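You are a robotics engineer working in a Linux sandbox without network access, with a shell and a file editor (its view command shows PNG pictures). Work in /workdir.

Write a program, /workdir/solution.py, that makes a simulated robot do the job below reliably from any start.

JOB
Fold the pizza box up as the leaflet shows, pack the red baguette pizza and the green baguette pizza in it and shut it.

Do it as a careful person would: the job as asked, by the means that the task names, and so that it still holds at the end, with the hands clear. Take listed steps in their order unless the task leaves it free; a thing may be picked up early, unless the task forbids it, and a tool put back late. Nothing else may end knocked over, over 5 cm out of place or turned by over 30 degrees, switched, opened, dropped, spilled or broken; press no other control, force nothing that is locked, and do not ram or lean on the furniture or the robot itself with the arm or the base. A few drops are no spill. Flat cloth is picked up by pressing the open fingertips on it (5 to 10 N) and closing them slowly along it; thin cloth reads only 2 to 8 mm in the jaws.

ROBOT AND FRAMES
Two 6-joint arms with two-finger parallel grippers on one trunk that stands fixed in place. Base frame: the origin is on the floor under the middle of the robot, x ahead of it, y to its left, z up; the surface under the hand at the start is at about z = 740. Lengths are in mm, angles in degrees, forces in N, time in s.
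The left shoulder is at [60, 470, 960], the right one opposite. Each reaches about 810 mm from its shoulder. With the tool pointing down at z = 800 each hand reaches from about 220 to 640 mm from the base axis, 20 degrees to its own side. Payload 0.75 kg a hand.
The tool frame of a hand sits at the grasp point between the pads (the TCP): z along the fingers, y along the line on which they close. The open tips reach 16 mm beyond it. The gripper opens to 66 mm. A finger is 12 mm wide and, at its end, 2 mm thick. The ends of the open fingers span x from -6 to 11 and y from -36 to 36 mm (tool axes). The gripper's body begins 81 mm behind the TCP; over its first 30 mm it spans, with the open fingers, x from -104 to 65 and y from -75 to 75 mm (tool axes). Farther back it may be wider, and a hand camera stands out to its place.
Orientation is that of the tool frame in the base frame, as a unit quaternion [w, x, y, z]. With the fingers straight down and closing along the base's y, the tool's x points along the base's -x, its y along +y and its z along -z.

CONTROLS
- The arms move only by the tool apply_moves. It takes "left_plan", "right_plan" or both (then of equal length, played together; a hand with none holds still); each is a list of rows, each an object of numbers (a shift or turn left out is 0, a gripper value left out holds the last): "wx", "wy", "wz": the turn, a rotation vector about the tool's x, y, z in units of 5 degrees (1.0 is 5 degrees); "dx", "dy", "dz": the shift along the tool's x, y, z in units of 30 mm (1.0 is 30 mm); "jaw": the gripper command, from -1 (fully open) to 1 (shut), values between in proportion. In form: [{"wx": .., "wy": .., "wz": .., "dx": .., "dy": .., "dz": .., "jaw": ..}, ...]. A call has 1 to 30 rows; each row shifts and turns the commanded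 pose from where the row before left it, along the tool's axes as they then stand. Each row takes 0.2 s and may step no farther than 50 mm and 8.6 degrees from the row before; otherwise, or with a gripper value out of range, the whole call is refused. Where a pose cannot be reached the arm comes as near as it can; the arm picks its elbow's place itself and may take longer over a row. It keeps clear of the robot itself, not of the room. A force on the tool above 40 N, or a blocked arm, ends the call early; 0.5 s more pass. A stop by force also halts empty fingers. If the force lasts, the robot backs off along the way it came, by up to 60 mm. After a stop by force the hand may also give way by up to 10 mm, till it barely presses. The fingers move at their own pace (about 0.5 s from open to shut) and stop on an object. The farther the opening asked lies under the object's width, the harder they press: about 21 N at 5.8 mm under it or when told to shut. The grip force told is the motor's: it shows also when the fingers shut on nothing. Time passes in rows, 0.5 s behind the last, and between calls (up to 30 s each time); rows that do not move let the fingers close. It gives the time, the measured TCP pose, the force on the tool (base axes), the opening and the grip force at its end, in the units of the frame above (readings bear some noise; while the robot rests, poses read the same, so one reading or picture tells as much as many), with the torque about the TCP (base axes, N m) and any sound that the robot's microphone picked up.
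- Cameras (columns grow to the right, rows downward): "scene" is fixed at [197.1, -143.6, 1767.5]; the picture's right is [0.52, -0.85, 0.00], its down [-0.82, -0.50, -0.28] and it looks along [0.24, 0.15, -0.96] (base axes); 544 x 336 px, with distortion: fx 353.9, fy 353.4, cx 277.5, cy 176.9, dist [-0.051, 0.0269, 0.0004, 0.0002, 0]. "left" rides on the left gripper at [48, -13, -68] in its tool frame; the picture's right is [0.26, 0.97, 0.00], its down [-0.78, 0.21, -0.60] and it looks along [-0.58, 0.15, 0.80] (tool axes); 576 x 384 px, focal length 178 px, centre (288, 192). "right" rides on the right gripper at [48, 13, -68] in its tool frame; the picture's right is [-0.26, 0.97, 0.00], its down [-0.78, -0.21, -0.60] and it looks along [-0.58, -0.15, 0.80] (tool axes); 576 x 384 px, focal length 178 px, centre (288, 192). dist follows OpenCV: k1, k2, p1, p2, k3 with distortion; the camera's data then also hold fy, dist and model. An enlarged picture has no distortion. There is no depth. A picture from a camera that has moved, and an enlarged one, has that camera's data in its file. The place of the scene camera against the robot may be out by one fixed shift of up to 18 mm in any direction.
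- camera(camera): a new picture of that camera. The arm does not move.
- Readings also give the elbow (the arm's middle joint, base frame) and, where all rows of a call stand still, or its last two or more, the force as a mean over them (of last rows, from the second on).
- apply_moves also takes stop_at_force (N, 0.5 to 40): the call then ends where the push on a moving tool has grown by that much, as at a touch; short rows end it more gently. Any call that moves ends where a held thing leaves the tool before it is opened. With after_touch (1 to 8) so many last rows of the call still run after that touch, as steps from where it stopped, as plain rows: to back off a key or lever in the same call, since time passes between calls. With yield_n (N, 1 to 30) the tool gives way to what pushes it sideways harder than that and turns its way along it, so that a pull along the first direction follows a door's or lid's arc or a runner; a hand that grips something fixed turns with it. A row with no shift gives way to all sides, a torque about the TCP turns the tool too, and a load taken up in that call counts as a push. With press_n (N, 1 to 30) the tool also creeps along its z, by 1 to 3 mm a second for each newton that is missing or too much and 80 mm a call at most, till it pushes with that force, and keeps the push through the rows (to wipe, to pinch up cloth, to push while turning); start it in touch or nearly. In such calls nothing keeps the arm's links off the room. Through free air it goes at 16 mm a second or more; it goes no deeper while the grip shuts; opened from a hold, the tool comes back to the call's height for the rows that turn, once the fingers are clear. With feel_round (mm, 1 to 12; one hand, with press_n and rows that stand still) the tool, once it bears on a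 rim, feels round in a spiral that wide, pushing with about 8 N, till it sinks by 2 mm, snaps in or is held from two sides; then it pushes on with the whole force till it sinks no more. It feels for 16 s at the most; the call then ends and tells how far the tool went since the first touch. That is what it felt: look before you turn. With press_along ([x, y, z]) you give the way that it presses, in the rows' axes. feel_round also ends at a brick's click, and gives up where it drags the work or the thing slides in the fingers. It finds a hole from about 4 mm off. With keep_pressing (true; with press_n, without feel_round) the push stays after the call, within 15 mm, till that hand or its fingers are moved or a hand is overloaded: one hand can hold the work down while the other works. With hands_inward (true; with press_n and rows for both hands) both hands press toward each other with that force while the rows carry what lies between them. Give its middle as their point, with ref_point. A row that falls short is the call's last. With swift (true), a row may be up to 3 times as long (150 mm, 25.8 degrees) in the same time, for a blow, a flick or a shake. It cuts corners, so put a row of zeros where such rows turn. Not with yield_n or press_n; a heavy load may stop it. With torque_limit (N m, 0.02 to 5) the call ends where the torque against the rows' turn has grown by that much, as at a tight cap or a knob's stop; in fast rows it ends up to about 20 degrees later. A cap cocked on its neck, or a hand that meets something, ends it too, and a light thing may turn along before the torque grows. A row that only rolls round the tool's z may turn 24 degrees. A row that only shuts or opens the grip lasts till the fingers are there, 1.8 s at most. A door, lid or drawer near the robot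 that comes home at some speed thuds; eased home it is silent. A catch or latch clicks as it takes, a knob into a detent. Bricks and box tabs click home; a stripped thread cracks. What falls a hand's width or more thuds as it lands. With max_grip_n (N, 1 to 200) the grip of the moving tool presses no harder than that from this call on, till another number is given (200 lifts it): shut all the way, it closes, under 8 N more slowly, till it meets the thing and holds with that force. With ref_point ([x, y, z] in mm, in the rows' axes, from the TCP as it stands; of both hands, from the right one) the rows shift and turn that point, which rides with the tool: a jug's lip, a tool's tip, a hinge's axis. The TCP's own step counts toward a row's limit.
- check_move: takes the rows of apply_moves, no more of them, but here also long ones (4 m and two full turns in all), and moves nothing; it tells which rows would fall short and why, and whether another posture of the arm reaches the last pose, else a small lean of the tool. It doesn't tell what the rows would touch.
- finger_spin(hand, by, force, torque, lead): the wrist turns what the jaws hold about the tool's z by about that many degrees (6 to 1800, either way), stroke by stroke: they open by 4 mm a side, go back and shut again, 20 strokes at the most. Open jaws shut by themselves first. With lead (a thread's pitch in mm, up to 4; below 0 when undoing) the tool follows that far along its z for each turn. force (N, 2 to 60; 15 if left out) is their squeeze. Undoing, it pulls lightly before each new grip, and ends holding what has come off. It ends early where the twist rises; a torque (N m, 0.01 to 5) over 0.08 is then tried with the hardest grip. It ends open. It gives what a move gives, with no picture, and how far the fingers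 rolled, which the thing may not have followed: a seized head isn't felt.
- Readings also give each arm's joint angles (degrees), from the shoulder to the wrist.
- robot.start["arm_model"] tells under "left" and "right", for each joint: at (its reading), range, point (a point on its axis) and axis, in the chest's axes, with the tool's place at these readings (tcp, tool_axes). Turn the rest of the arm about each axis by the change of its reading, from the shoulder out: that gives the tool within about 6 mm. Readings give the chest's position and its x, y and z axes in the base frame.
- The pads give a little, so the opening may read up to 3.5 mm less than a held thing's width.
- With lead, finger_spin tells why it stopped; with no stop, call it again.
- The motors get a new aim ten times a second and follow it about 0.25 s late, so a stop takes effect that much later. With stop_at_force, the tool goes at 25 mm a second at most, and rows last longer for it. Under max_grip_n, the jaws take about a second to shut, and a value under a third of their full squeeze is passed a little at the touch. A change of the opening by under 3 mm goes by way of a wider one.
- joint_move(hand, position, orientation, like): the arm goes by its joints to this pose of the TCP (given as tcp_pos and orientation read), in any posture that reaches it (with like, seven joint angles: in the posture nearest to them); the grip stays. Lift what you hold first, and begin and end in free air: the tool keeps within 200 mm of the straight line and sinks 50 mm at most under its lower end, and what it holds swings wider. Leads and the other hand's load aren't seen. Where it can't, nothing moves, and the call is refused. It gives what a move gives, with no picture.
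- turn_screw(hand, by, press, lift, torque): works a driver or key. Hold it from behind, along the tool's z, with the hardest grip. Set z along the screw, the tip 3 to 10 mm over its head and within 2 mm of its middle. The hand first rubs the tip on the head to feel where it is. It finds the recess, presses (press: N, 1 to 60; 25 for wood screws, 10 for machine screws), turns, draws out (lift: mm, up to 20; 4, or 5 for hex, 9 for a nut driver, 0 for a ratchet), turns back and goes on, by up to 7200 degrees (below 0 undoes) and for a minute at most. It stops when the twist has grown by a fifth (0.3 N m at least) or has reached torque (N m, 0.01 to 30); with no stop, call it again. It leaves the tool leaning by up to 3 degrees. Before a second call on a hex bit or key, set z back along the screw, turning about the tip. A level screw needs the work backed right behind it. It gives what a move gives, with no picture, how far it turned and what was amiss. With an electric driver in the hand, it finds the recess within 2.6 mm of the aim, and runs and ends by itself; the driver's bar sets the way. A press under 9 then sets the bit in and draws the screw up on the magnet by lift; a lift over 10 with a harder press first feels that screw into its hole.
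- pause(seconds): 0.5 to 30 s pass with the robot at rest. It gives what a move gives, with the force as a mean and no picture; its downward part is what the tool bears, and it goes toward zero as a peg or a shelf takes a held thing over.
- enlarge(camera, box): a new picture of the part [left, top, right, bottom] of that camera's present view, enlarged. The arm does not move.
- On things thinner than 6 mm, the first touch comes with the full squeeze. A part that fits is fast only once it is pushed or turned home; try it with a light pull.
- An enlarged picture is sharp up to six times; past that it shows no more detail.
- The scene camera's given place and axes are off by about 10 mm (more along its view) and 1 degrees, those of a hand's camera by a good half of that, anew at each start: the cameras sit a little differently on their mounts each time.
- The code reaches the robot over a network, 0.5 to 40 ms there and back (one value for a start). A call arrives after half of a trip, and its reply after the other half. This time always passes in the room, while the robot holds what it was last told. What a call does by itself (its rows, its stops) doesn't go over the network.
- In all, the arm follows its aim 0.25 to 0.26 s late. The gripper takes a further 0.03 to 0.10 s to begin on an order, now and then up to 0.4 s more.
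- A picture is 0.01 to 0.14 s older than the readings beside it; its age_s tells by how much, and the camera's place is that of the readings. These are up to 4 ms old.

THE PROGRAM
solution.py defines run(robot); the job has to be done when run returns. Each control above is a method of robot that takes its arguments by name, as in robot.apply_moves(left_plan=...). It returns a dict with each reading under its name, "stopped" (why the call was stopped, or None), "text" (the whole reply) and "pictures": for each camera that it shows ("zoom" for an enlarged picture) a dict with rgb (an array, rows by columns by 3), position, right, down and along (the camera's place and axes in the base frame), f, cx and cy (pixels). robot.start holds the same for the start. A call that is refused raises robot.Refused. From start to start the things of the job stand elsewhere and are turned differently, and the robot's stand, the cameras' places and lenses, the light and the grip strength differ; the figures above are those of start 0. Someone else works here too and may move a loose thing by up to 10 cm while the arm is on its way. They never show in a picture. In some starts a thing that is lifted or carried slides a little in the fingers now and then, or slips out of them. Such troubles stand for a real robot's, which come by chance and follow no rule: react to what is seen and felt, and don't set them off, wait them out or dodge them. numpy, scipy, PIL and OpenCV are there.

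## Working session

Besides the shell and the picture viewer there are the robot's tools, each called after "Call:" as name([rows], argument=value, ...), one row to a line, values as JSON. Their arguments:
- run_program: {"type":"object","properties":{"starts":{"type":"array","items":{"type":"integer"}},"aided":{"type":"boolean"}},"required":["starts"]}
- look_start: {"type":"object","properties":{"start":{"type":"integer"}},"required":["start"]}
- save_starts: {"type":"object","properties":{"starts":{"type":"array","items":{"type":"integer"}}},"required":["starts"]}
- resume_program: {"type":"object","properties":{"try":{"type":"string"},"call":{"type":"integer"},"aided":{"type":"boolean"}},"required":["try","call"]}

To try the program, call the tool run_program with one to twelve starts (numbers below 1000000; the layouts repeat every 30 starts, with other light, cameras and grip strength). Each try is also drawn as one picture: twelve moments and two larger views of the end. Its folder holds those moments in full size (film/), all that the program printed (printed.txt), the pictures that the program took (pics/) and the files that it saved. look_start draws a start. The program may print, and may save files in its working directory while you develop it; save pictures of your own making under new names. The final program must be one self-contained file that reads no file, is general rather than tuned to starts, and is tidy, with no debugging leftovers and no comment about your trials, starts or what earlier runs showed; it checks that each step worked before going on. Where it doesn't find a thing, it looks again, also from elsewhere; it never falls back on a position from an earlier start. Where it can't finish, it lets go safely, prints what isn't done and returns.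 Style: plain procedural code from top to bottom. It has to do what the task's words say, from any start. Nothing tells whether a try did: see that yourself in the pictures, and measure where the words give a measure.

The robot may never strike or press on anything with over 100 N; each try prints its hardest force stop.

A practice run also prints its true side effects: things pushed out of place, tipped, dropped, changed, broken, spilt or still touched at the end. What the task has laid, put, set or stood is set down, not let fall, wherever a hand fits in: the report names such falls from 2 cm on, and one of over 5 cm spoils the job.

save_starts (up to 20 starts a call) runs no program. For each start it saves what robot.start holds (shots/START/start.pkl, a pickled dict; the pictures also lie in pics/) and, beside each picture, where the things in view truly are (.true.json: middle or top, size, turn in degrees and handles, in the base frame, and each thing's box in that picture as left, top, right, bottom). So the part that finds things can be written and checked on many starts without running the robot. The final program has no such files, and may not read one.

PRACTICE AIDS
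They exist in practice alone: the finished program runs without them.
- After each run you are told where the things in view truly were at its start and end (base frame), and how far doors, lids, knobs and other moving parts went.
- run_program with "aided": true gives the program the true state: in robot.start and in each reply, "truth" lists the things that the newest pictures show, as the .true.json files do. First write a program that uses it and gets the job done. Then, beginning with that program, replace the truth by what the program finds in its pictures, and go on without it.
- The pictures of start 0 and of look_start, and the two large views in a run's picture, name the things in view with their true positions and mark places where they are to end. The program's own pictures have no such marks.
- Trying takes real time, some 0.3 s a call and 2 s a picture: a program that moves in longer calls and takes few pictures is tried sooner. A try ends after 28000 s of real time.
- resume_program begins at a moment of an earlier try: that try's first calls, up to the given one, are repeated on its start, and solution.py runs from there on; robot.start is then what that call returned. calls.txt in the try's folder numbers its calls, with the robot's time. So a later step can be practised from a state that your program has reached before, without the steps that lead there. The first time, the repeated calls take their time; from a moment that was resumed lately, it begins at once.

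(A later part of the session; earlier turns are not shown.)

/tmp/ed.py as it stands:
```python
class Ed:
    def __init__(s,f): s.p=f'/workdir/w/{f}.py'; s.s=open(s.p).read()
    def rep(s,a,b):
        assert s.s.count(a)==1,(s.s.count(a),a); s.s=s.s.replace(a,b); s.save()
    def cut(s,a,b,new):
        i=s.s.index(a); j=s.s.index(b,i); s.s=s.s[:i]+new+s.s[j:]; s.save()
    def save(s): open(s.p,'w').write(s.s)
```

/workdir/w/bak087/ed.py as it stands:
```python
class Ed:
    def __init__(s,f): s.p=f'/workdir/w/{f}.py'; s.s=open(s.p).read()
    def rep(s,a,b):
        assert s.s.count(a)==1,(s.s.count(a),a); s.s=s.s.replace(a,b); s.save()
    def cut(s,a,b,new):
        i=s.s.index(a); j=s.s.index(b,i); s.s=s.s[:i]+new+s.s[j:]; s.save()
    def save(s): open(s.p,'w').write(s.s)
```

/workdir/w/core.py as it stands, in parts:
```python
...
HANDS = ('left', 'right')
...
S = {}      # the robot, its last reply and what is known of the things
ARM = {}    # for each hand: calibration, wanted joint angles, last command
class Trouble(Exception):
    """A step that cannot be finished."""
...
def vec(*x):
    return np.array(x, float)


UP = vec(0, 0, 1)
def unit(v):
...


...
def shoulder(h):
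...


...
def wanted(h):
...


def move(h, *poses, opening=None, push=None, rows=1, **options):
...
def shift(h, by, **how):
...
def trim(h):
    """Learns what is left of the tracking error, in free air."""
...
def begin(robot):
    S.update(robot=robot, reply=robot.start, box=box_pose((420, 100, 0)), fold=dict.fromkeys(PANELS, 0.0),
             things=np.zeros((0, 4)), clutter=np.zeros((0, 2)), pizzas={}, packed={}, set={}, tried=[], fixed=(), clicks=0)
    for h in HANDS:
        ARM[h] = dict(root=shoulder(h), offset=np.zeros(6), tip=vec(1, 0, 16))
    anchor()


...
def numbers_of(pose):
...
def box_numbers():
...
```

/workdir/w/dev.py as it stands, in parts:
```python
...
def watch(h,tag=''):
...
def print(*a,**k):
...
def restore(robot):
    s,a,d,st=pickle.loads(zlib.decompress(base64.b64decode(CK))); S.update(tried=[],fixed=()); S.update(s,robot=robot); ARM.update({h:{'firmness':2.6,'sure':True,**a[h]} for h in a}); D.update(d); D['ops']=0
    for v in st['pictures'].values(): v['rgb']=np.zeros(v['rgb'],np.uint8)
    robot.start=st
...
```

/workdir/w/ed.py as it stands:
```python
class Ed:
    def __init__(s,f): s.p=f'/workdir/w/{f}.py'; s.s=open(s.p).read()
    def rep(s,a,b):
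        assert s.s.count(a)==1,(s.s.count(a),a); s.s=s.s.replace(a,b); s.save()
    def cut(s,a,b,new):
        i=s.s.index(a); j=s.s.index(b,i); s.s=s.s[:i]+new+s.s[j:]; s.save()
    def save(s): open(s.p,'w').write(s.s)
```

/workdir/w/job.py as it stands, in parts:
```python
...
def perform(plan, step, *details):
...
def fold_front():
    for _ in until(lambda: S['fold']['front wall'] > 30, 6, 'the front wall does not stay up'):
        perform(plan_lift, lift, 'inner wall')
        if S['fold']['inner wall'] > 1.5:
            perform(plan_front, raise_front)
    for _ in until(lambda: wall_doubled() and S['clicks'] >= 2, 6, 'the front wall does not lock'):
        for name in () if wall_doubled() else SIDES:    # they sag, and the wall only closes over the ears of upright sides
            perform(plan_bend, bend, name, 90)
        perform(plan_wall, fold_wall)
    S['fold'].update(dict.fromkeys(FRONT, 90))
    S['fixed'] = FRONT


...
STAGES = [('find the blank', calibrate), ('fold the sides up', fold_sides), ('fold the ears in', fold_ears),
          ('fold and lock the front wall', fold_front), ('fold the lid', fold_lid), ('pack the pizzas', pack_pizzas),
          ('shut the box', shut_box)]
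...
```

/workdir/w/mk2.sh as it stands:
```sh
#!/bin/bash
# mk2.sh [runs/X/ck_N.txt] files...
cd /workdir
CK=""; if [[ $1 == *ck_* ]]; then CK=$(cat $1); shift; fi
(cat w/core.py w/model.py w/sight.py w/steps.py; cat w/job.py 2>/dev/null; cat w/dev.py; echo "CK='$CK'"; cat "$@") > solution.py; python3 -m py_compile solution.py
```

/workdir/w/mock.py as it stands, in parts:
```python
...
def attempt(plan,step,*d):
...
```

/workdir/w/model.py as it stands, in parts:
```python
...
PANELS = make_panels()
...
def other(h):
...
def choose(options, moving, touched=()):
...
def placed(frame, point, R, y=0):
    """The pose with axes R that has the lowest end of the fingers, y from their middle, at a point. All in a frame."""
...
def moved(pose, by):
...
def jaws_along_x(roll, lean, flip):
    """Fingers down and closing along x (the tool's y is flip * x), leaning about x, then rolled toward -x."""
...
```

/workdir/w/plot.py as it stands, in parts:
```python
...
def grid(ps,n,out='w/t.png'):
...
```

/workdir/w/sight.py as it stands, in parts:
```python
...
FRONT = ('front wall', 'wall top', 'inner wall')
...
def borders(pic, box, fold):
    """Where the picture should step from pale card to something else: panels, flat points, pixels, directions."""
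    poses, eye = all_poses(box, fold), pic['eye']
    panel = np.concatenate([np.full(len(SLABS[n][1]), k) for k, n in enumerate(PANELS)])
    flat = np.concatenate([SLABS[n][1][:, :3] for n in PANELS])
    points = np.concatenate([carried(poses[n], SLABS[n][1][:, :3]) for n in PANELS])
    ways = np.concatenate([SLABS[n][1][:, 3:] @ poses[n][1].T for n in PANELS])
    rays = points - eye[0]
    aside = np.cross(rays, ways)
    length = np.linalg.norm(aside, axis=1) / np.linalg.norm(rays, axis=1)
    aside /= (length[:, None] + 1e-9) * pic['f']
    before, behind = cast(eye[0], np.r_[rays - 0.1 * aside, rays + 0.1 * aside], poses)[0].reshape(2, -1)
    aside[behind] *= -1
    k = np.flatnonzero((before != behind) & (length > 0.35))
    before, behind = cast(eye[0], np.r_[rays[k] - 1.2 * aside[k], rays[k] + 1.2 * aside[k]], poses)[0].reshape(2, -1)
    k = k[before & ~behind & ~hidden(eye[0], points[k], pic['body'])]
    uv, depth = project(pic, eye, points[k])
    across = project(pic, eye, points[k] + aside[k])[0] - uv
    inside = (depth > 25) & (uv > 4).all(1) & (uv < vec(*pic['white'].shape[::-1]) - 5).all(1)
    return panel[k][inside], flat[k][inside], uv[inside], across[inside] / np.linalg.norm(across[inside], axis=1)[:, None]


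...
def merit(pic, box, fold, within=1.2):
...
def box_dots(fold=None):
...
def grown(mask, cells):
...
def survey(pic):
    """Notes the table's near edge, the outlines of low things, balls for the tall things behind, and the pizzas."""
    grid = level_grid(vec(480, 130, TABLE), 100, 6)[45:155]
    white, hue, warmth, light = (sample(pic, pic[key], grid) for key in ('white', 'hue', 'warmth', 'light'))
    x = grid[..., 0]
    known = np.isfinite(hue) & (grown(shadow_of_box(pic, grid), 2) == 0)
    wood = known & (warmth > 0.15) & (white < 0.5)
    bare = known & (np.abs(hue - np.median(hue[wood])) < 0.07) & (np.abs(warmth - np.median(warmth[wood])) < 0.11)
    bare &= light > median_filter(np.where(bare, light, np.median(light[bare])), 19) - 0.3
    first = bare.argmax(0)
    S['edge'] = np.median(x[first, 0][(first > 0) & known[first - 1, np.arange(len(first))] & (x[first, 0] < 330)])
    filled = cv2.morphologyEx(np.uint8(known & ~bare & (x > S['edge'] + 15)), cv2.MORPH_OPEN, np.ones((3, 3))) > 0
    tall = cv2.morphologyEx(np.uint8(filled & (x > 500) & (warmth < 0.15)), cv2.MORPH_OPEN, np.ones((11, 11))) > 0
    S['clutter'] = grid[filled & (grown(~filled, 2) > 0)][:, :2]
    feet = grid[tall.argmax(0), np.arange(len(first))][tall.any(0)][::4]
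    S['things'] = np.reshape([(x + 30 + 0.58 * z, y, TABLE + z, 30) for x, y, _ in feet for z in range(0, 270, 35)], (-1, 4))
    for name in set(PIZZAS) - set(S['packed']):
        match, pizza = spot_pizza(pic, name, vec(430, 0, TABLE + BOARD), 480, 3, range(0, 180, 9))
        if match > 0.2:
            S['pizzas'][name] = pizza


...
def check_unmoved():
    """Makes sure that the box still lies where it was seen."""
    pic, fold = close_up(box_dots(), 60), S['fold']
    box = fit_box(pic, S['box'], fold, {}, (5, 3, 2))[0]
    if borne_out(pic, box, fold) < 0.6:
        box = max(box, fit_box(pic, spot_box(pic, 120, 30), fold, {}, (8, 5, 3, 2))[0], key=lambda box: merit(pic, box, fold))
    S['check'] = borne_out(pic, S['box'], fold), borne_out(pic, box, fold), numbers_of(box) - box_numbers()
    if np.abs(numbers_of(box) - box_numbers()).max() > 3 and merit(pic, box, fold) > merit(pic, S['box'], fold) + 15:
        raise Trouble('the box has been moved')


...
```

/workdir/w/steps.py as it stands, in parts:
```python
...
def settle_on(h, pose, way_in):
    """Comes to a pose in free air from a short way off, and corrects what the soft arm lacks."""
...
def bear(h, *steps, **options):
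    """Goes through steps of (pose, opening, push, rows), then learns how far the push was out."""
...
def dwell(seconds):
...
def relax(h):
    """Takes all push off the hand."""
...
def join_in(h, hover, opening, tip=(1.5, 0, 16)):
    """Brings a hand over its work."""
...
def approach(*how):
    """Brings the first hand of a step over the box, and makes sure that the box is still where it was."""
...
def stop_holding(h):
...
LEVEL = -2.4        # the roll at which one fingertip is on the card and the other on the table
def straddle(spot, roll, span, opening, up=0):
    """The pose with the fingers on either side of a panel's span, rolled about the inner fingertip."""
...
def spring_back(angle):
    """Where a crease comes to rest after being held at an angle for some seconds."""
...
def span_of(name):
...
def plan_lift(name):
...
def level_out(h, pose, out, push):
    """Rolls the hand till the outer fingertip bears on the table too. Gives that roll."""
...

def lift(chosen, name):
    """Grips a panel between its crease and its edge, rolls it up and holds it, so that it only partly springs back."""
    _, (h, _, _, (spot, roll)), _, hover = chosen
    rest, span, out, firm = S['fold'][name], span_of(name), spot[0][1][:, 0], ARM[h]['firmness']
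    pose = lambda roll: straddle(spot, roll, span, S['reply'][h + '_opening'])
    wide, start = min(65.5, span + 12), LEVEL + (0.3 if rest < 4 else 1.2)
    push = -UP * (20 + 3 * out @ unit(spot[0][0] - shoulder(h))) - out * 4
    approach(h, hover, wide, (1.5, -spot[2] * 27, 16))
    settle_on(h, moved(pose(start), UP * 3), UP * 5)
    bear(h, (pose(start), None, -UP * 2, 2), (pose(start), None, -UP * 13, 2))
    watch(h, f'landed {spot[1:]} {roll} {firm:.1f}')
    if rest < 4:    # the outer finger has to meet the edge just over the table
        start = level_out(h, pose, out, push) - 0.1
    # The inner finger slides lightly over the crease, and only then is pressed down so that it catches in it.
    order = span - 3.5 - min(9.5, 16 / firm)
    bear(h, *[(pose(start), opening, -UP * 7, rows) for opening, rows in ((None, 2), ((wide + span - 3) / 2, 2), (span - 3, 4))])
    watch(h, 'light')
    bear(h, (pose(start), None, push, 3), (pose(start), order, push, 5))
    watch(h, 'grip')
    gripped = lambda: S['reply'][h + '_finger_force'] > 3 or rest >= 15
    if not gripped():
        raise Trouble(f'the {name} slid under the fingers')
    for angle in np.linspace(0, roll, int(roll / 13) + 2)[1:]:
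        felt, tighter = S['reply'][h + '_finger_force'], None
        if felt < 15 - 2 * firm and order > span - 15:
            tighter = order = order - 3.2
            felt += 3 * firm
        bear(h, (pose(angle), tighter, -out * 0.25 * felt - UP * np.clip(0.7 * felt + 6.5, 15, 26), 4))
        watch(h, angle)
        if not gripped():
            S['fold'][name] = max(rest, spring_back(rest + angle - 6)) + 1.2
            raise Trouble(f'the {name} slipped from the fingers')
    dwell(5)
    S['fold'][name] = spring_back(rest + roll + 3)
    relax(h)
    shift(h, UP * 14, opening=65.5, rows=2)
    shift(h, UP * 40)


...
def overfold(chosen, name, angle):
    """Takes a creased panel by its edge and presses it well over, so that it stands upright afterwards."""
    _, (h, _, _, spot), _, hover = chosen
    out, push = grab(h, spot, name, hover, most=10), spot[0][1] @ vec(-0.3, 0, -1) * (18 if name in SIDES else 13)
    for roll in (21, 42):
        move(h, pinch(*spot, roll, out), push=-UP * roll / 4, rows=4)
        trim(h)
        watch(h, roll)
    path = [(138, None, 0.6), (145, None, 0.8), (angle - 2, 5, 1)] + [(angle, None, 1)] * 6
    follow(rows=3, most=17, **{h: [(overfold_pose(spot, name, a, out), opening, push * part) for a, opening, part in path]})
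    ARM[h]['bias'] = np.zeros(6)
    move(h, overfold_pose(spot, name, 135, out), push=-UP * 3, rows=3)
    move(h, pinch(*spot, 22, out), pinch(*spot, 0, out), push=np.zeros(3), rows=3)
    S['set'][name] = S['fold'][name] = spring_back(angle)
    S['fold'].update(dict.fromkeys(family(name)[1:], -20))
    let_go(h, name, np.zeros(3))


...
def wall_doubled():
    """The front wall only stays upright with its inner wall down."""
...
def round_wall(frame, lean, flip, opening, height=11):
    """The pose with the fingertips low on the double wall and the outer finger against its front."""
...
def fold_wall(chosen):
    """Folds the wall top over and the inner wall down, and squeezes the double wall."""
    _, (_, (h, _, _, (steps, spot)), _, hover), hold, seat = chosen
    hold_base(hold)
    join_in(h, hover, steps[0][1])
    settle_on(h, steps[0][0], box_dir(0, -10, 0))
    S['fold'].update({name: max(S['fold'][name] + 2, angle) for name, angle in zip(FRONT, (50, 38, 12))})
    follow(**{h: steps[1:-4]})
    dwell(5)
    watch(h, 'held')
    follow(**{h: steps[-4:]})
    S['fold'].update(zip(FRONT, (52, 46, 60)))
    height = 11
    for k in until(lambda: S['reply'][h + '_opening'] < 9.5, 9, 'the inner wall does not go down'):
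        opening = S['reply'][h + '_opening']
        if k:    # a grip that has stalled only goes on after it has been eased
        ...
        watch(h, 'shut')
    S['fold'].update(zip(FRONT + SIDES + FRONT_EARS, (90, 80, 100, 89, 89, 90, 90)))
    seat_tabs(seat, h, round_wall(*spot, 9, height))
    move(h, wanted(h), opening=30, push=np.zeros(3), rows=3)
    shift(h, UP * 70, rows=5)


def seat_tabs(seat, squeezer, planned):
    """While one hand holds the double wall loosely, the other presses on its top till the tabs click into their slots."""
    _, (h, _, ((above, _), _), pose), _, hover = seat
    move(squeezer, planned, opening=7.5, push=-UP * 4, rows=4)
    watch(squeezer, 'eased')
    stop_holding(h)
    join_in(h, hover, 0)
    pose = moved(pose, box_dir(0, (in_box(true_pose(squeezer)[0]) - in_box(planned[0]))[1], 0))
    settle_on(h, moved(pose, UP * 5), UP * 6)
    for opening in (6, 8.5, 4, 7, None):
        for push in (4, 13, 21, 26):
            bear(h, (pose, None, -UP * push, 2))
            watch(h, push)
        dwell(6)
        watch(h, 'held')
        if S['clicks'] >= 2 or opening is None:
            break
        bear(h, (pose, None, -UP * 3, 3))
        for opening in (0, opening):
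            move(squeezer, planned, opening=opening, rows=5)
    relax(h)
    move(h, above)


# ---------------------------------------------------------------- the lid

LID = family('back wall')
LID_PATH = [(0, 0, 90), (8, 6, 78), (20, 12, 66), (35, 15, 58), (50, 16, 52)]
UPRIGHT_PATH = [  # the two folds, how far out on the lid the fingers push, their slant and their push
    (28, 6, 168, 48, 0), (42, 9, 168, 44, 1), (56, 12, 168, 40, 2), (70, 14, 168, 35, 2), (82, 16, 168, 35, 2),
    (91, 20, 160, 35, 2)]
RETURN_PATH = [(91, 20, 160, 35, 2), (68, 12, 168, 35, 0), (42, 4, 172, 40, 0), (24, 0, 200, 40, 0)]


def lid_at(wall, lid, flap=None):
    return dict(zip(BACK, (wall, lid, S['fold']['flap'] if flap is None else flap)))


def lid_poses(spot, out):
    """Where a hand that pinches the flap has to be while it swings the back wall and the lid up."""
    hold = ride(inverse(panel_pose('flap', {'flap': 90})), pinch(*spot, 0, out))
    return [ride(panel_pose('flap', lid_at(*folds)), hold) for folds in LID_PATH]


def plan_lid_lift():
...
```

```bash
cd /workdir; mkdir -p w/bak088; cp w/{core,model,sight,steps,job,dev}.py w/bak088/; cat > /tmp/p1.py <<'EOF'
exec(open('/workdir/w/ed.py').read())
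e=Ed('steps')
e.cut("def lift(chosen, name):","    dwell(5)\n    S['fold'][name] = spring_back(rest + roll + 3)",'''def lift(chosen, name):
    """Grips a panel between its crease and its edge, rolls it up and holds it, so that it only partly springs back."""
    _, (h, _, _, (spot, roll)), _, hover = chosen
    rest, span, out, firm = S['fold'][name], span_of(name), spot[0][1][:, 0], ARM[h]['firmness']
    flat, outward = rest < 4, out @ unit((spot[0][0] - shoulder(h)) * (1, 1, 0))
    pose = lambda roll: moved(straddle(spot, roll, span, S['reply'][h + '_opening']), -out * 2 * flat)
    wide, start = min(65.5, span + 12), LEVEL + (0.3 if flat else 1.2)
    approach(h, hover, wide, (1.5, -spot[2] * 27, 16))
    settle_on(h, moved(pose(start), UP * 3), UP * 5)
    bear(h, (pose(start), None, -UP * 2, 2), (pose(start), None, -UP * 13, 2))
    watch(h, f'landed {spot[1:]} {roll} {firm:.1f} {outward:.1f}')
    if flat:    # the outer finger has to meet the edge just over the table
        start = level_out(h, pose, out, -UP * (20 + 3 * outward) - out * 4) - 0.1
    # The inner finger slides lightly up to the crease, and only then is pressed down so that it catches in it.
    near, order, hard = span - (0.5 if flat else 3), span - 3 - min(9.5, 17 / firm), 25 if flat else 20
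    bear(h, *[(pose(start), opening, -UP * 8, rows) for opening, rows in ((None, 2), ((wide + near) / 2, 2), (near, 4))])
    watch(h, 'light')
    for opening, rows in [(None, 3)] + [(None, 2)] * flat + [(order, 5)]:
        bear(h, (pose(start), opening, -UP * (hard + 2 * outward - 1) - out * 4, rows))
        watch(h, 'grip' if opening else 'press')
    gripped = lambda: S['reply'][h + '_finger_force'] > 3 or rest >= 15
    if not gripped():
        raise Trouble(f'the {name} slid under the fingers')
    for k, angle in enumerate(np.linspace(0, roll, int(roll / 13) + 2)[1:]):
        tighter = None
        if S['reply'][h + '_finger_force'] < 15 - 2 * firm and order > span - 15:
            tighter = order = order - 3.2
        # The joints' friction turns round as the roll begins, and shows in the force that is read.
        bear(h, (pose(angle), tighter, -out * 5 - UP * (hard + (4 * outward - 1) * (k == 0)), 4))
        watch(h, angle)
        if not gripped():
            S['fold'][name] = max(rest, spring_back(rest + angle - 6)) + 1.2
            raise Trouble(f'the {name} slipped from the fingers')
''')
e.rep('''    seat_tabs(seat, h, round_wall(*spot, 9, height))
    move(h, wanted(h), opening=30, push=np.zeros(3), rows=3)
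    shift(h, UP * 70, rows=5)
''','''    move(h, round_wall(*spot, 9, height), opening=7.5, push=-UP * 4, rows=4)
    watch(h, 'eased')
    stop_holding(other(h))
    if not tabs_home():
        seat_tabs(seat, h, round_wall(*spot, 9, height))
    move(h, wanted(h), opening=30, push=np.zeros(3), rows=3)
    shift(h, UP * 70, rows=5)


def tabs_home():
    return S['clicks'] >= 2
''')
e.cut("    move(squeezer, planned, opening=7.5","    join_in(h, hover, 0)\n    pose = moved(pose, box_dir","")
e.cut("    for opening in (6, 8.5, 4, 7, None):","\n\n# ---------------------------------------------------------------- the lid",'''    for opening in (6, 8.5, 4, 7, None):
        for push in (4, 13, 21, 26, 26):
            if not tabs_home():
                bear(h, (pose, None, -UP * push, 4))
                watch(h, push)
        if tabs_home() or opening is None:
            break
        bear(h, (pose, None, -UP * 3, 3))
        for opening in (0, opening):
            move(squeezer, planned, opening=opening, rows=5)
    relax(h)
    move(h, above)


def plan_wall_top():
    options = []
    for h, along, lean, flip in product(HANDS, (0, -25, 25, -50, 50), (0, -12, 12), (1, -1)):
        pose = placed(S['box'], vec(along, -93, 56), jaws_along_x(lean, 0, flip))
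        options.append((h, abs(lean) / 6 + abs(along) / 25, [(moved(pose, UP * 40), 0), (pose, 0)], pose))
    return choose(options, FRONT)


def press_wall_top(chosen):
    """Presses the double wall's top level, which takes the tabs all the way into their slots."""
    _, (h, _, _, pose), _, hover = chosen
    approach(h, hover, 0)
    settle_on(h, moved(pose, UP * 7), UP * 6)
    for push in (4, 13, 21, 26):
        bear(h, (pose, None, -UP * push, 2))
        watch(h, push)
    dwell(6)
    watch(h, 'held')
    relax(h)
    shift(h, UP * 45)
''')
# overfold: give up early when the grip is bad
e.rep('''        trim(h)
        watch(h, roll)
''','''        trim(h)
        watch(h, roll)
        if S['reply'][h + '_opening'] > 4.8:
            raise Trouble(f'the {name} lies askew in the fingers')
''')
e=Ed('job')
e.rep("wall_doubled() and S['clicks'] >= 2, 6","wall_doubled() and tabs_home(), 6")
e.rep("""        perform(plan_wall, fold_wall)
""","""        perform(plan_wall, fold_wall)
    perform(plan_wall_top, press_wall_top)
""")
e=Ed('sight')
e.rep("""    k = np.flatnonzero((before != behind) & (length > 0.35))
""","""    blends_in = (panel == list(PANELS).index('inner wall')) & (fold['front wall'] > 75)    # with the base that it stands on
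    k = np.flatnonzero((before != behind) & (length > 0.35) & ~blends_in)
""")
e.rep("""    if np.abs(numbers_of(box) - box_numbers()).max() > 3 and merit(pic, box, fold) > merit(pic, S['box'], fold) + 15:
        raise""","""    allowed = vec(5, 5, 3) * (3 if np.abs(S['doubted'] - box_numbers()).max() < 1.5 else 1)    # more if a full look bore the place out
    if (np.abs(numbers_of(box) - box_numbers()) > allowed).any() and merit(pic, box, fold) > merit(pic, S['box'], fold) + 15:
        S['doubted'] = box_numbers()
        raise""")
e.rep("""    S['clutter'] = grid[filled & (grown(~filled, 2) > 0)][:, :2]
""","""    new, old = grid[filled & (grown(~filled, 2) > 0)][:, :2], S['clutter']
    if max(S['fold'].values()) > 20:    # standing panels throw shadows, and hide what lies behind them
        away = lambda points, others: cKDTree(others[:, :2]).query(points)[0]
        new = np.r_[new[(away(new, box_dots()) > 35) | (away(new, old) < 10)],
                    old[(away(old, grid[known]) > 6) & (away(old, box_dots()) > 8)]]
    S['clutter'] = new
""")
e=Ed('core')
e.rep("fixed=(), clicks=0)","fixed=(), clicks=0,\n             doubted=np.zeros(3))")
e=Ed('dev')
e.rep("S.update(tried=[],fixed=());","S.update(tried=[],fixed=(),doubted=np.zeros(3));")
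EOF
python3 /tmp/p1.py; grep -n "overfold" runs/088_start12/log.txt | head; grep -h " 21 \| 42 " runs/088_start*/log.txt | grep -v " o 0,2" | awk '{for(i=1;i<=NF;i++) if($i=="o") {split($(i+1),a,","); print $2, a[1]}}' | sort | uniq -c | sort -k2,2n -k3,3n | head -40; cat w/mock.py | head -60
```

```text
114:BEGIN 239 overfold fs
130:c239 overfold fs l11 406,96,-1 q95 fs=89 ffe=-16 fbe=-16
131:BEGIN 263 overfold ns
148:c263 overfold ns l10 409,93,0 q90 ns=86 nfe=-30 nbe=-35
298:BEGIN 571 overfold fw
309:c571 overfold fw l10 393,94,5 q91 
310:BEGIN 586 overfold fw
326:c586 overfold fw l9 395,94,5 q91 fw=91
388:BEGIN 707 overfold nw
405:c707 overfold nw l8 427,100,0 q87 nw=87
      1 level 66
      2 21 0
     29 21 2
      7 21 3
      4 21 4
      1 21 6
     34 42 2
      5 42 3
      1 42 4
      1 42 10
# runs the whole job on a kinematic mock: mock.py s ...
import pickle,time,sys,json,os
os.makedirs('/tmp/mock%d'%os.getpid(),exist_ok=True); os.chdir('/tmp/mock%d'%os.getpid())
exec(''.join(open(f'/workdir/w/{f}.py').read() for f in 'core model sight steps job dev'.split())); CK=''; QUIET=False
class Mock:
    class Refused(Exception): pass
    def __init__(s,st):
        s.start=st; S['reply']=st; s.pose={h:read_pose(h) for h in HANDS}; s.q={h:read_joints(h) for h in HANDS}; s.o=dict.fromkeys(HANDS,66.)
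    def reply(s):
        r=dict(text='click click' if D.get('op')=='fold_wall' else '',stopped=None,time_s=0)
        for h in HANDS:
            x,y,z,w=Rotation.from_matrix(s.pose[h][1]).as_quat(); q=s.q[h]; g=SIGN[h]
            r.update({h+'_tcp_pos':s.pose[h][0],h+'_orientation':[w,x,y,z],h+'_joint angles':[g*q[0],q[1],0,q[2],g*q[3],q[4],g*q[5]],h+'_opening':s.o[h],h+'_finger_force':17,h+'_ft_force':-ARM.get(h,{}).get('push',np.zeros(3)),h+'_wrist_torque':[0,0,0]})
        return r
    def joint_move(s,hand,position,orientation,like):
        w,x,y,z=orientation; s.pose[hand]=vec(*position),Rotation.from_quat([x,y,z,w]).as_matrix(); j=like; g=SIGN[hand]; s.q[hand]=vec(g*j[0],j[1],j[3],g*j[4],j[5],g*j[6]); return s.reply()
    def pause(s,seconds): return s.reply()
    def apply_moves(s,**k):
        json.dumps(k)
        for h in HANDS:
            rows=k.get(h+'_plan',[]); assert len(rows)<=30
            for r in rows:
                s.pose[h]=ride(s.pose[h],(vec(r['dx'],r['dy'],r['dz'])*30,turn(vec(r['wx'],r['wy'],r['wz'])*5)))
                s.q[h],m=solve_chain(shoulder(h),s.pose[h],s.q[h])
                if m<-3: say('SHORT',D.get('op'),h,round(m))
                if 'jaw' in r: s.o[h]=max((1-r['jaw'])*33,{'lift':length_of(D['name']) if D.get('op')=='lift' else 0,'pack':42}.get(D.get('op'),2.5) if D.get('op') else 0)
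        return s.reply()
def give(h,q,push): return np.zeros(6)
def calibrate():
    for h in HANDS: ARM[h].update(park=rest_places(h)[0],firmness=2.6)
    t=json.load(open(f'/workdir/shots/{START}/pics/000_scene.true.json')); t=t['things'] if isinstance(t,dict) else t; T={x['name']:x for x in t}
    pic=develop('scene',S['robot'].start['pictures']['scene']); S['box']=spot_box(pic,220,60)
    eye,m=match_blank(pic,S['box']); b=T['pizza box']; S['box']=box_pose((*b['centre'][:2],b['yaw'])); pic['eye']=ride(S['box'],eye)
    S['packed']={'red':0,'green':0}; _survey(pic); S['packed']={}
    a,b=T['red baguette pizza'],T['green baguette pizza']; b=T.get('serving board',dict(centre=np.add(a['centre'],b['centre'])/2,yaw=a['yaw'])); P=box_pose((*b['centre'][:2],b['yaw']))
    ring=[(x,y,0) for x in np.linspace(-70,70,24) for y in (-95,95)]+[(x,y,0) for x in (-70,70) for y in np.linspace(-95,95,32)]
    S['clutter']=np.r_[S['clutter'][S['clutter'][:,1]>S['box'][0][1]+200],carried(P,ring)[:,:2]]
    for n in PIZZAS: t=T[n+' baguette pizza']; S['pizzas'][n]=(vec(*t['centre'][:2],752),rot_z(t['yaw']))
    go(**{h: swing(h, ARM[h]['park'], opening=66) for h in HANDS}); S['calibration']=0,0,0,box_numbers()
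STAGES[0]=('',calibrate); _survey=survey
survey=picture=find_pizza=inspect_pizza=check_unmoved=lambda *a:0
def look(*a): park()
def find_pizza(n):
    if n not in S['pizzas']: S['pizzas'][n]=ride(S['box'],D['pk'][n])
_ap=all_packed
def all_packed():
    D['pk']=dict(S['packed']); return _ap()
_a2=attempt
def attempt(plan,step,*d):
    D['name']=d[0] if d else ''; ok=_a2(plan,step,*d); D['op']=None; return ok
checkpoint=lambda:0
OUT=[]
def _print(*a,file=None,**k):
    if not file: OUT.append(' '.join(map(str,a)))
for START in map(int,sys.argv[1:]):
    S.clear(); ARM.clear(); D.clear(); D.update(calls=0); OUT[:]=[]; t=time.process_time()
    run(Mock(pickle.load(open(f'/workdir/shots/{START}/start.pkl','rb'))))
    o=[]
    for l in OUT:
        w=l.split()
```

```bash
cd /workdir; cat > w/e27.py <<'EOF'
def trial():
    for name in ('far side','near side','near wing','far wing','flap','inner wall'):
        try: plan_lift(name)
        except Trouble: continue
        attempt(plan_lift,lift,name)
STAGES[1:]=[('',trial)]
EOF
w/mk2.sh w/e27.py; python3 - <<'EOF'
import numpy as np
from scipy.spatial import cKDTree
print(cKDTree(np.zeros((0,2))).query(np.ones((2,2)))[0], cKDTree(np.ones((2,2))).query(np.zeros((0,2)))[0])
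EOF
timeout 200 python3 w/mock.py 0 | cut -c1-900
```

```text
[inf inf] []
0 [cal 0 0.00 0.00 417,54,12 edge 258.0 ['red', 'green'] 2s] >400,100,0 [TEXT click click] >415,100,0 >400,100,-10 packred:r2 packgreen:r4 [DONE] [END 41s cpu 37 sim 0 calls 630] 36s
```

Call:
run_program(starts=[4,20,7,14,0,17,19,18,23,24,26,28], aided=true)

```text
start 4: the program ran to its end; ended at 253 s after 126 calls; force stops 0; side effects: none; picture: runs/089_start4/film.png
truly, at the start (base frame, mm): pizza box middle [350.0, 154.0, 741.0], turned 17.0 degrees; red baguette pizza middle [501.0, -138.0, 761.0], turned 115.0 degrees; pizza box inside top [349.0, 155.0, 743.0], turned 17.0 degrees; green baguette pizza middle [527.0, -201.0, 761.0], turned 110.0 degrees; pizza box inner wall middle [404.0, -21.0, 741.0], turned to -0.0 degrees (shut 90.0, open 0.0); pizza box left front ear middle [273.0, 2.0, 741.0], turned to -0.0 degrees (shut 90.0, open 0.0); pizza box wall top middle [395.0, 7.0, 741.0], turned to -0.0 degrees (shut 90.0, open 0.0); pizza box back wall middle [314.0, 272.0, 741.0], turned to -0.0 degrees (shut 90.0, open 0.0); pizza box front wall middle [386.0, 36.0, 741.0], turned to -0.0 degrees (shut 90.0, open 0.0); pizza box right side middle [463.0, 188.0, 741.0], turned to 0.0 degrees (shut 90.0, open 0.0); pizza box right back ear middle [427.0, 305.0, 741.0], turned to 0.0 degrees (shut 90.0, open 0.0); serving board middle [514.0, -169.0, 746.0], turned 112.0 degrees; pizza box left side middle [237.0, 119.0, 741.0], turned to 0.0 degrees (shut 90.0, open 0.0); pizza box left back ear middle [201.0, 236.0, 741.0], turned to 0.0 degrees (shut 90.0, open 0.0); pizza box right front ear middle [499.0, 71.0, 741.0], turned to -0.0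 degrees (shut 90.0, open 0.0); pizza box lid middle [279.0, 384.0, 741.0], turned to -0.0 degrees (shut 90.0, open 0.0)
truly, at the end (base frame, mm): pizza box middle [344.0, 159.0, 742.0], turned 19.0 degrees; red baguette pizza middle [501.0, -138.0, 761.0], turned 115.0 degrees; pizza box inside top [344.0, 160.0, 743.0], turned 19.0 degrees; green baguette pizza middle [527.0, -201.0, 761.0], turned 110.0 degrees; red napkin middle [336.0, -402.0, 757.0], its own corners [[353.0, -472.0, 741.0], [434.0, -377.0, 764.0], [373.0, -279.0, 741.0], [257.0, -412.0, 741.0]], 34% lying open; pizza box lid flap middle [229.0, 494.0, 745.0], turned to 9.4 degrees (shut 90.0, open 0.0); pizza box right lid wing middle [367.0, 425.0, 742.0], turned to 0.3 degrees (shut 90.0, open 0.0); brown pot lid middle [391.0, 652.0, 747.0], turned 90.0 degrees; pizza box lid middle [266.0, 387.0, 741.0], turned to 0.0 degrees (shut 90.0, open 0.0); pizza box left lid wing middle [163.0, 355.0, 741.0], turned to -0.0 degrees (shut 90.0, open 0.0); brown pot lid middle [391.0, 740.0, 747.0], turned 90.0 degrees; blue pot lid middle [486.0, 652.0, 747.0], turned 90.0 degrees; pizza box right back ear middle [416.0, 313.0, 746.0], turned to -0.0 degrees (shut 90.0, open 0.0); pizza box back wall middle [304.0, 275.0, 742.0], turned to 0.1 degrees (shut 90.0, open 0.0); yellow dish cloth middle [564.0, -403.0, 754.0], its own corners [[664.0, -404.0, 751.0], [613.0, -365.0, 741.0], [461.0, -377.0, 741.0], [583.0, -517.0, 742.0]], 37% lying open; red pot lid middle [486.0, 740.0, 747.0], turned 90.0 degrees
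truly, parts that move: pizza box inner wall turns from 90 (shut) to 0 (open) degrees: -0 at the start, -0 to 13 on the way, 2.6 at the end; pizza box left front ear turns from 90 (shut) to 0 (open) degrees: -0 at the start, -0 to -0 on the way, 0 at the end; pizza box wall top turns from 90 (shut) to 0 (open) degrees: -0 at the start, -1.8 to 1 on the way, -1.5 at the end; pizza box back wall turns from 90 (shut) to 0 (open) degrees: -0 at the start, -0.1 to 0.2 on the way, 0.1 at the end; pizza box front wall turns from 90 (shut) to 0 (open) degrees: -0 at the start, -0.7 to 0.4 on the way, -0.3 at the end; pizza box right side turns from 90 (shut) to 0 (open) degrees: 0 at the start, 0 to 24 on the way, 8.8 at the end; pizza box right back ear turns from 90 (shut) to 0 (open) degrees: 0 at the start, 0 to 0.1 on the way, -0 at the end; pizza box left side turns from 90 (shut) to 0 (open) degrees: 0 at the start, 0 to 0.1 on the way, 0 at the end
DONE
END 312s cpu 28 sim 253.2 calls 126

start 20: the program ran to its end; ended at 230 s after 126 calls; force stops 1, the hardest at 40 N; side effects: none; picture: runs/089_start20/film.png
truly, at the start (base frame, mm): pizza box middle [514.0, 245.0, 741.0], turned -17.0 degrees; red baguette pizza middle [394.0, -65.0, 761.0], turned 96.0 degrees; pizza box inside top [515.0, 246.0, 743.0], turned -17.0 degrees; green baguette pizza middle [398.0, -133.0, 761.0], turned 91.0 degrees; pizza box left side middle [401.0, 279.0, 741.0], turned to 0.0 degrees (shut 90.0, open 0.0); pizza box left back ear middle [436.0, 396.0, 741.0], turned to 0.0 degrees (shut 90.0, open 0.0); pizza box left front ear middle [366.0, 161.0, 741.0], turned to -0.0 degrees (shut 90.0, open 0.0); pizza box back wall middle [549.0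, 363.0, 741.0], turned to -0.0 degrees (shut 90.0, open 0.0); pizza box front wall middle [479.0, 127.0, 741.0], turned to -0.0 degrees (shut 90.0, open 0.0); pizza box wall top middle [470.0, 98.0, 741.0], turned to -0.0 degrees (shut 90.0, open 0.0); pizza box inner wall middle [462.0, 70.0, 741.0], turned to -0.0 degrees (shut 90.0, open 0.0); pizza box right side middle [627.0, 211.0, 741.0], turned to 0.0 degrees (shut 90.0, open 0.0); serving board middle [396.0, -99.0, 746.0], turned 93.0 degrees; pizza box left lid wing middle [481.0, 510.0, 741.0], turned to 0.0 degrees (shut 90.0, open 0.0); pizza box right back ear middle [662.0, 328.0, 741.0], turned to 0.0 degrees (shut 90.0, open 0.0); pizza box lid middle [583.0, 476.0, 741.0], turned to 0.0 degrees (shut 90.0, open 0.0)
truly, at the end (base frame, mm): pizza box middle [530.0, 237.0, 742.0], turned -16.0 degrees; red baguette pizza middle [394.0, -65.0, 761.0], turned 96.0 degrees; pizza box inside top [531.0, 238.0, 743.0], turned -16.0 degrees; green baguette pizza middle [398.0, -133.0, 761.0], turned 91.0 degrees; red napkin middle [386.0, -352.0, 757.0], its own corners [[403.0, -422.0, 741.0], [484.0, -327.0, 764.0], [423.0, -228.0, 741.0], [308.0, -362.0, 741.0]], 34% lying open; brown pot lid middle [441.0, 702.0, 747.0], turned 90.0 degrees; pizza box left lid wing middle [494.0, 502.0, 742.0], turned to 0.4 degrees (shut 90.0, open 0.0); pizza box left back ear middle [451.0, 387.0, 746.0], turned to 0.1 degrees (shut 90.0, open 0.0); brown pot lid middle [441.0, 790.0, 747.0], turned 90.0 degrees; blue pot lid middle [536.0, 702.0, 747.0], turned 90.0 degrees; pizza box left side middle [417.0, 269.0, 746.0], turned to 9.3 degrees (shut 90.0, open 0.0); serving board middle [396.0, -99.0, 746.0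], turned 93.0 degrees; pizza box lid middle [597.0, 469.0, 741.0], turned to 0.0 degrees (shut 90.0, open 0.0); yellow dish cloth middle [615.0, -353.0, 754.0], its own corners [[714.0, -354.0, 751.0], [663.0, -315.0, 741.0], [511.0, -327.0, 741.0], [634.0, -466.0, 742.0]], 37% lying open; pizza box back wall middle [564.0, 355.0, 741.0], turned to 0.0 degrees (shut 90.0, open 0.0); pizza box lid flap middle [628.0, 577.0, 745.0], turned to 9.9 degrees (shut 90.0, open 0.0)
truly, parts that move: pizza box left side turns from 90 (shut) to 0 (open) degrees: 0 at the start, 0 to 24.5 on the way, 9.3 at the end; pizza box left back ear turns from 90 (shut) to 0 (open) degrees: 0 at the start, 0 to 0.1 on the way, 0.1 at the end; pizza box left front ear turns from 90 (shut) to 0 (open) degrees: -0 at the start, -0 to 0.1 on the way, 0.1 at the end; pizza box back wall turns from 90 (shut) to 0 (open) degrees: -0 at the start, -0.1 to 0.2 on the way, 0 at the end; pizza box front wall turns from 90 (shut) to 0 (open) degrees: -0 at the start, -0.3 to 0.3 on the way, -0.1 at the end; pizza box wall top turns from 90 (shut) to 0 (open) degrees: -0 at the start, -0.2 to 4.6 on the way, 0.1 at the end; pizza box inner wall turns from 90 (shut) to 0 (open) degrees: -0 at the start, -0 to 25.6 on the way, 9.8 at the end; pizza box right side turns from 90 (shut) to 0 (open) degrees: 0 at the start, 0 to 0.1 on the way, 0.1 at the end
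DONE
END 283s cpu 24 sim 230.3 calls 126

start 7: the program ran to its end; ended at 308 s after 167 calls; force stops 1, the hardest at 40 N; side effects: none; picture: runs/089_start7/film.png
truly, at the start (base frame, mm): pizza box middle [454.0, 203.0, 741.0], turned 0.0 degrees; red baguette pizza middle [377.0, -86.0, 761.0], turned 63.0 degrees; pizza box inside top [454.0, 205.0, 743.0], turned 0.0 degrees; green baguette pizza middle [342.0, -145.0, 761.0], turned 58.0 degrees; serving board middle [359.0, -115.0, 746.0], turned 60.0 degrees; pizza box inner wall middle [455.0, 20.0, 741.0], turned to -0.0 degrees (shut 90.0, open 0.0); pizza box left front ear middle [337.0, 80.0, 741.0], turned to -0.0 degrees (shut 90.0, open 0.0); pizza box wall top middle [455.0, 50.0, 741.0], turned to -0.0 degrees (shut 90.0, open 0.0); pizza box left side middle [336.0, 202.0, 741.0], turned to 0.0 degrees (shut 90.0, open 0.0); pizza box front wall middle [455.0, 80.0, 741.0], turned to -0.0 degrees (shut 90.0, open 0.0); red napkin middle [336.0, -352.0, 757.0], its own corners [[353.0, -422.0, 741.0], [434.0, -327.0, 764.0], [373.0, -229.0, 741.0], [257.0, -362.0, 741.0]], 34% lying open; pizza box left back ear middle [336.0, 325.0, 741.0], turned to 0.0 degrees (shut 90.0, open 0.0); pizza box back wall middle [454.0, 326.0, 741.0], turned to -0.0 degrees (shut 90.0, open 0.0); pizza box right front ear middle [573.0, 81.0, 741.0], turned to -0.0 degrees (shut 90.0, open 0.0); yellow dish cloth middle [564.0, -353.0, 754.0], its own corners [[664.0, -354.0, 751.0], [613.0, -315.0, 741.0], [461.0, -327.0, 741.0], [583.0, -467.0, 742.0]], 37% lying open; pizza box right side middle [572.0, 203.0, 741.0], turned to 0.0 degrees (shut 90.0, open 0.0)
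truly, at the end (base frame, mm): pizza box middle [452.0, 204.0, 742.0], turned 1.0 degrees; red baguette pizza middle [377.0, -86.0, 761.0], turned 63.0 degrees; pizza box inside top [452.0, 206.0, 743.0], turned 1.0 degrees; green baguette pizza middle [342.0, -145.0, 761.0], turned 58.0 degrees; red napkin middle [336.0, -352.0, 757.0], its own corners [[353.0, -422.0, 741.0], [434.0, -327.0, 764.0], [373.0, -229.0, 741.0], [257.0, -362.0, 741.0]], 34% lying open; pizza box left lid wing middle [340.0, 447.0, 742.0], turned to 0.5 degrees (shut 90.0, open 0.0); pizza box left back ear middle [333.0, 325.0, 746.0], turned to 0.1 degrees (shut 90.0, open 0.0); pizza box lid middle [448.0, 446.0, 741.0], turned to 0.0 degrees (shut 90.0, open 0.0); yellow dish cloth middle [564.0, -353.0, 754.0], its own corners [[664.0, -354.0, 751.0], [613.0, -315.0, 741.0], [461.0, -327.0, 741.0], [583.0, -467.0, 742.0]], 37% lying open; pizza box lid flap middle [447.0, 559.0, 745.0], turned to 9.6 degrees (shut 90.0, open 0.0); serving board middle [359.0, -115.0, 746.0], turned 60.0 degrees; pizza box back wall middle [450.0, 328.0, 741.0], turned to 0.0 degrees (shut 90.0, open 0.0); brown pot lid middle [391.0, 702.0, 747.0], turned 90.0 degrees; pizza box left side middle [334.0, 203.0, 746.0], turned to 9.5 degrees (shut 90.0, open 0.0); pizza box right lid wing middle [556.0, 451.0, 742.0], turned to 0.2 degrees (shut 90.0, open 0.0)
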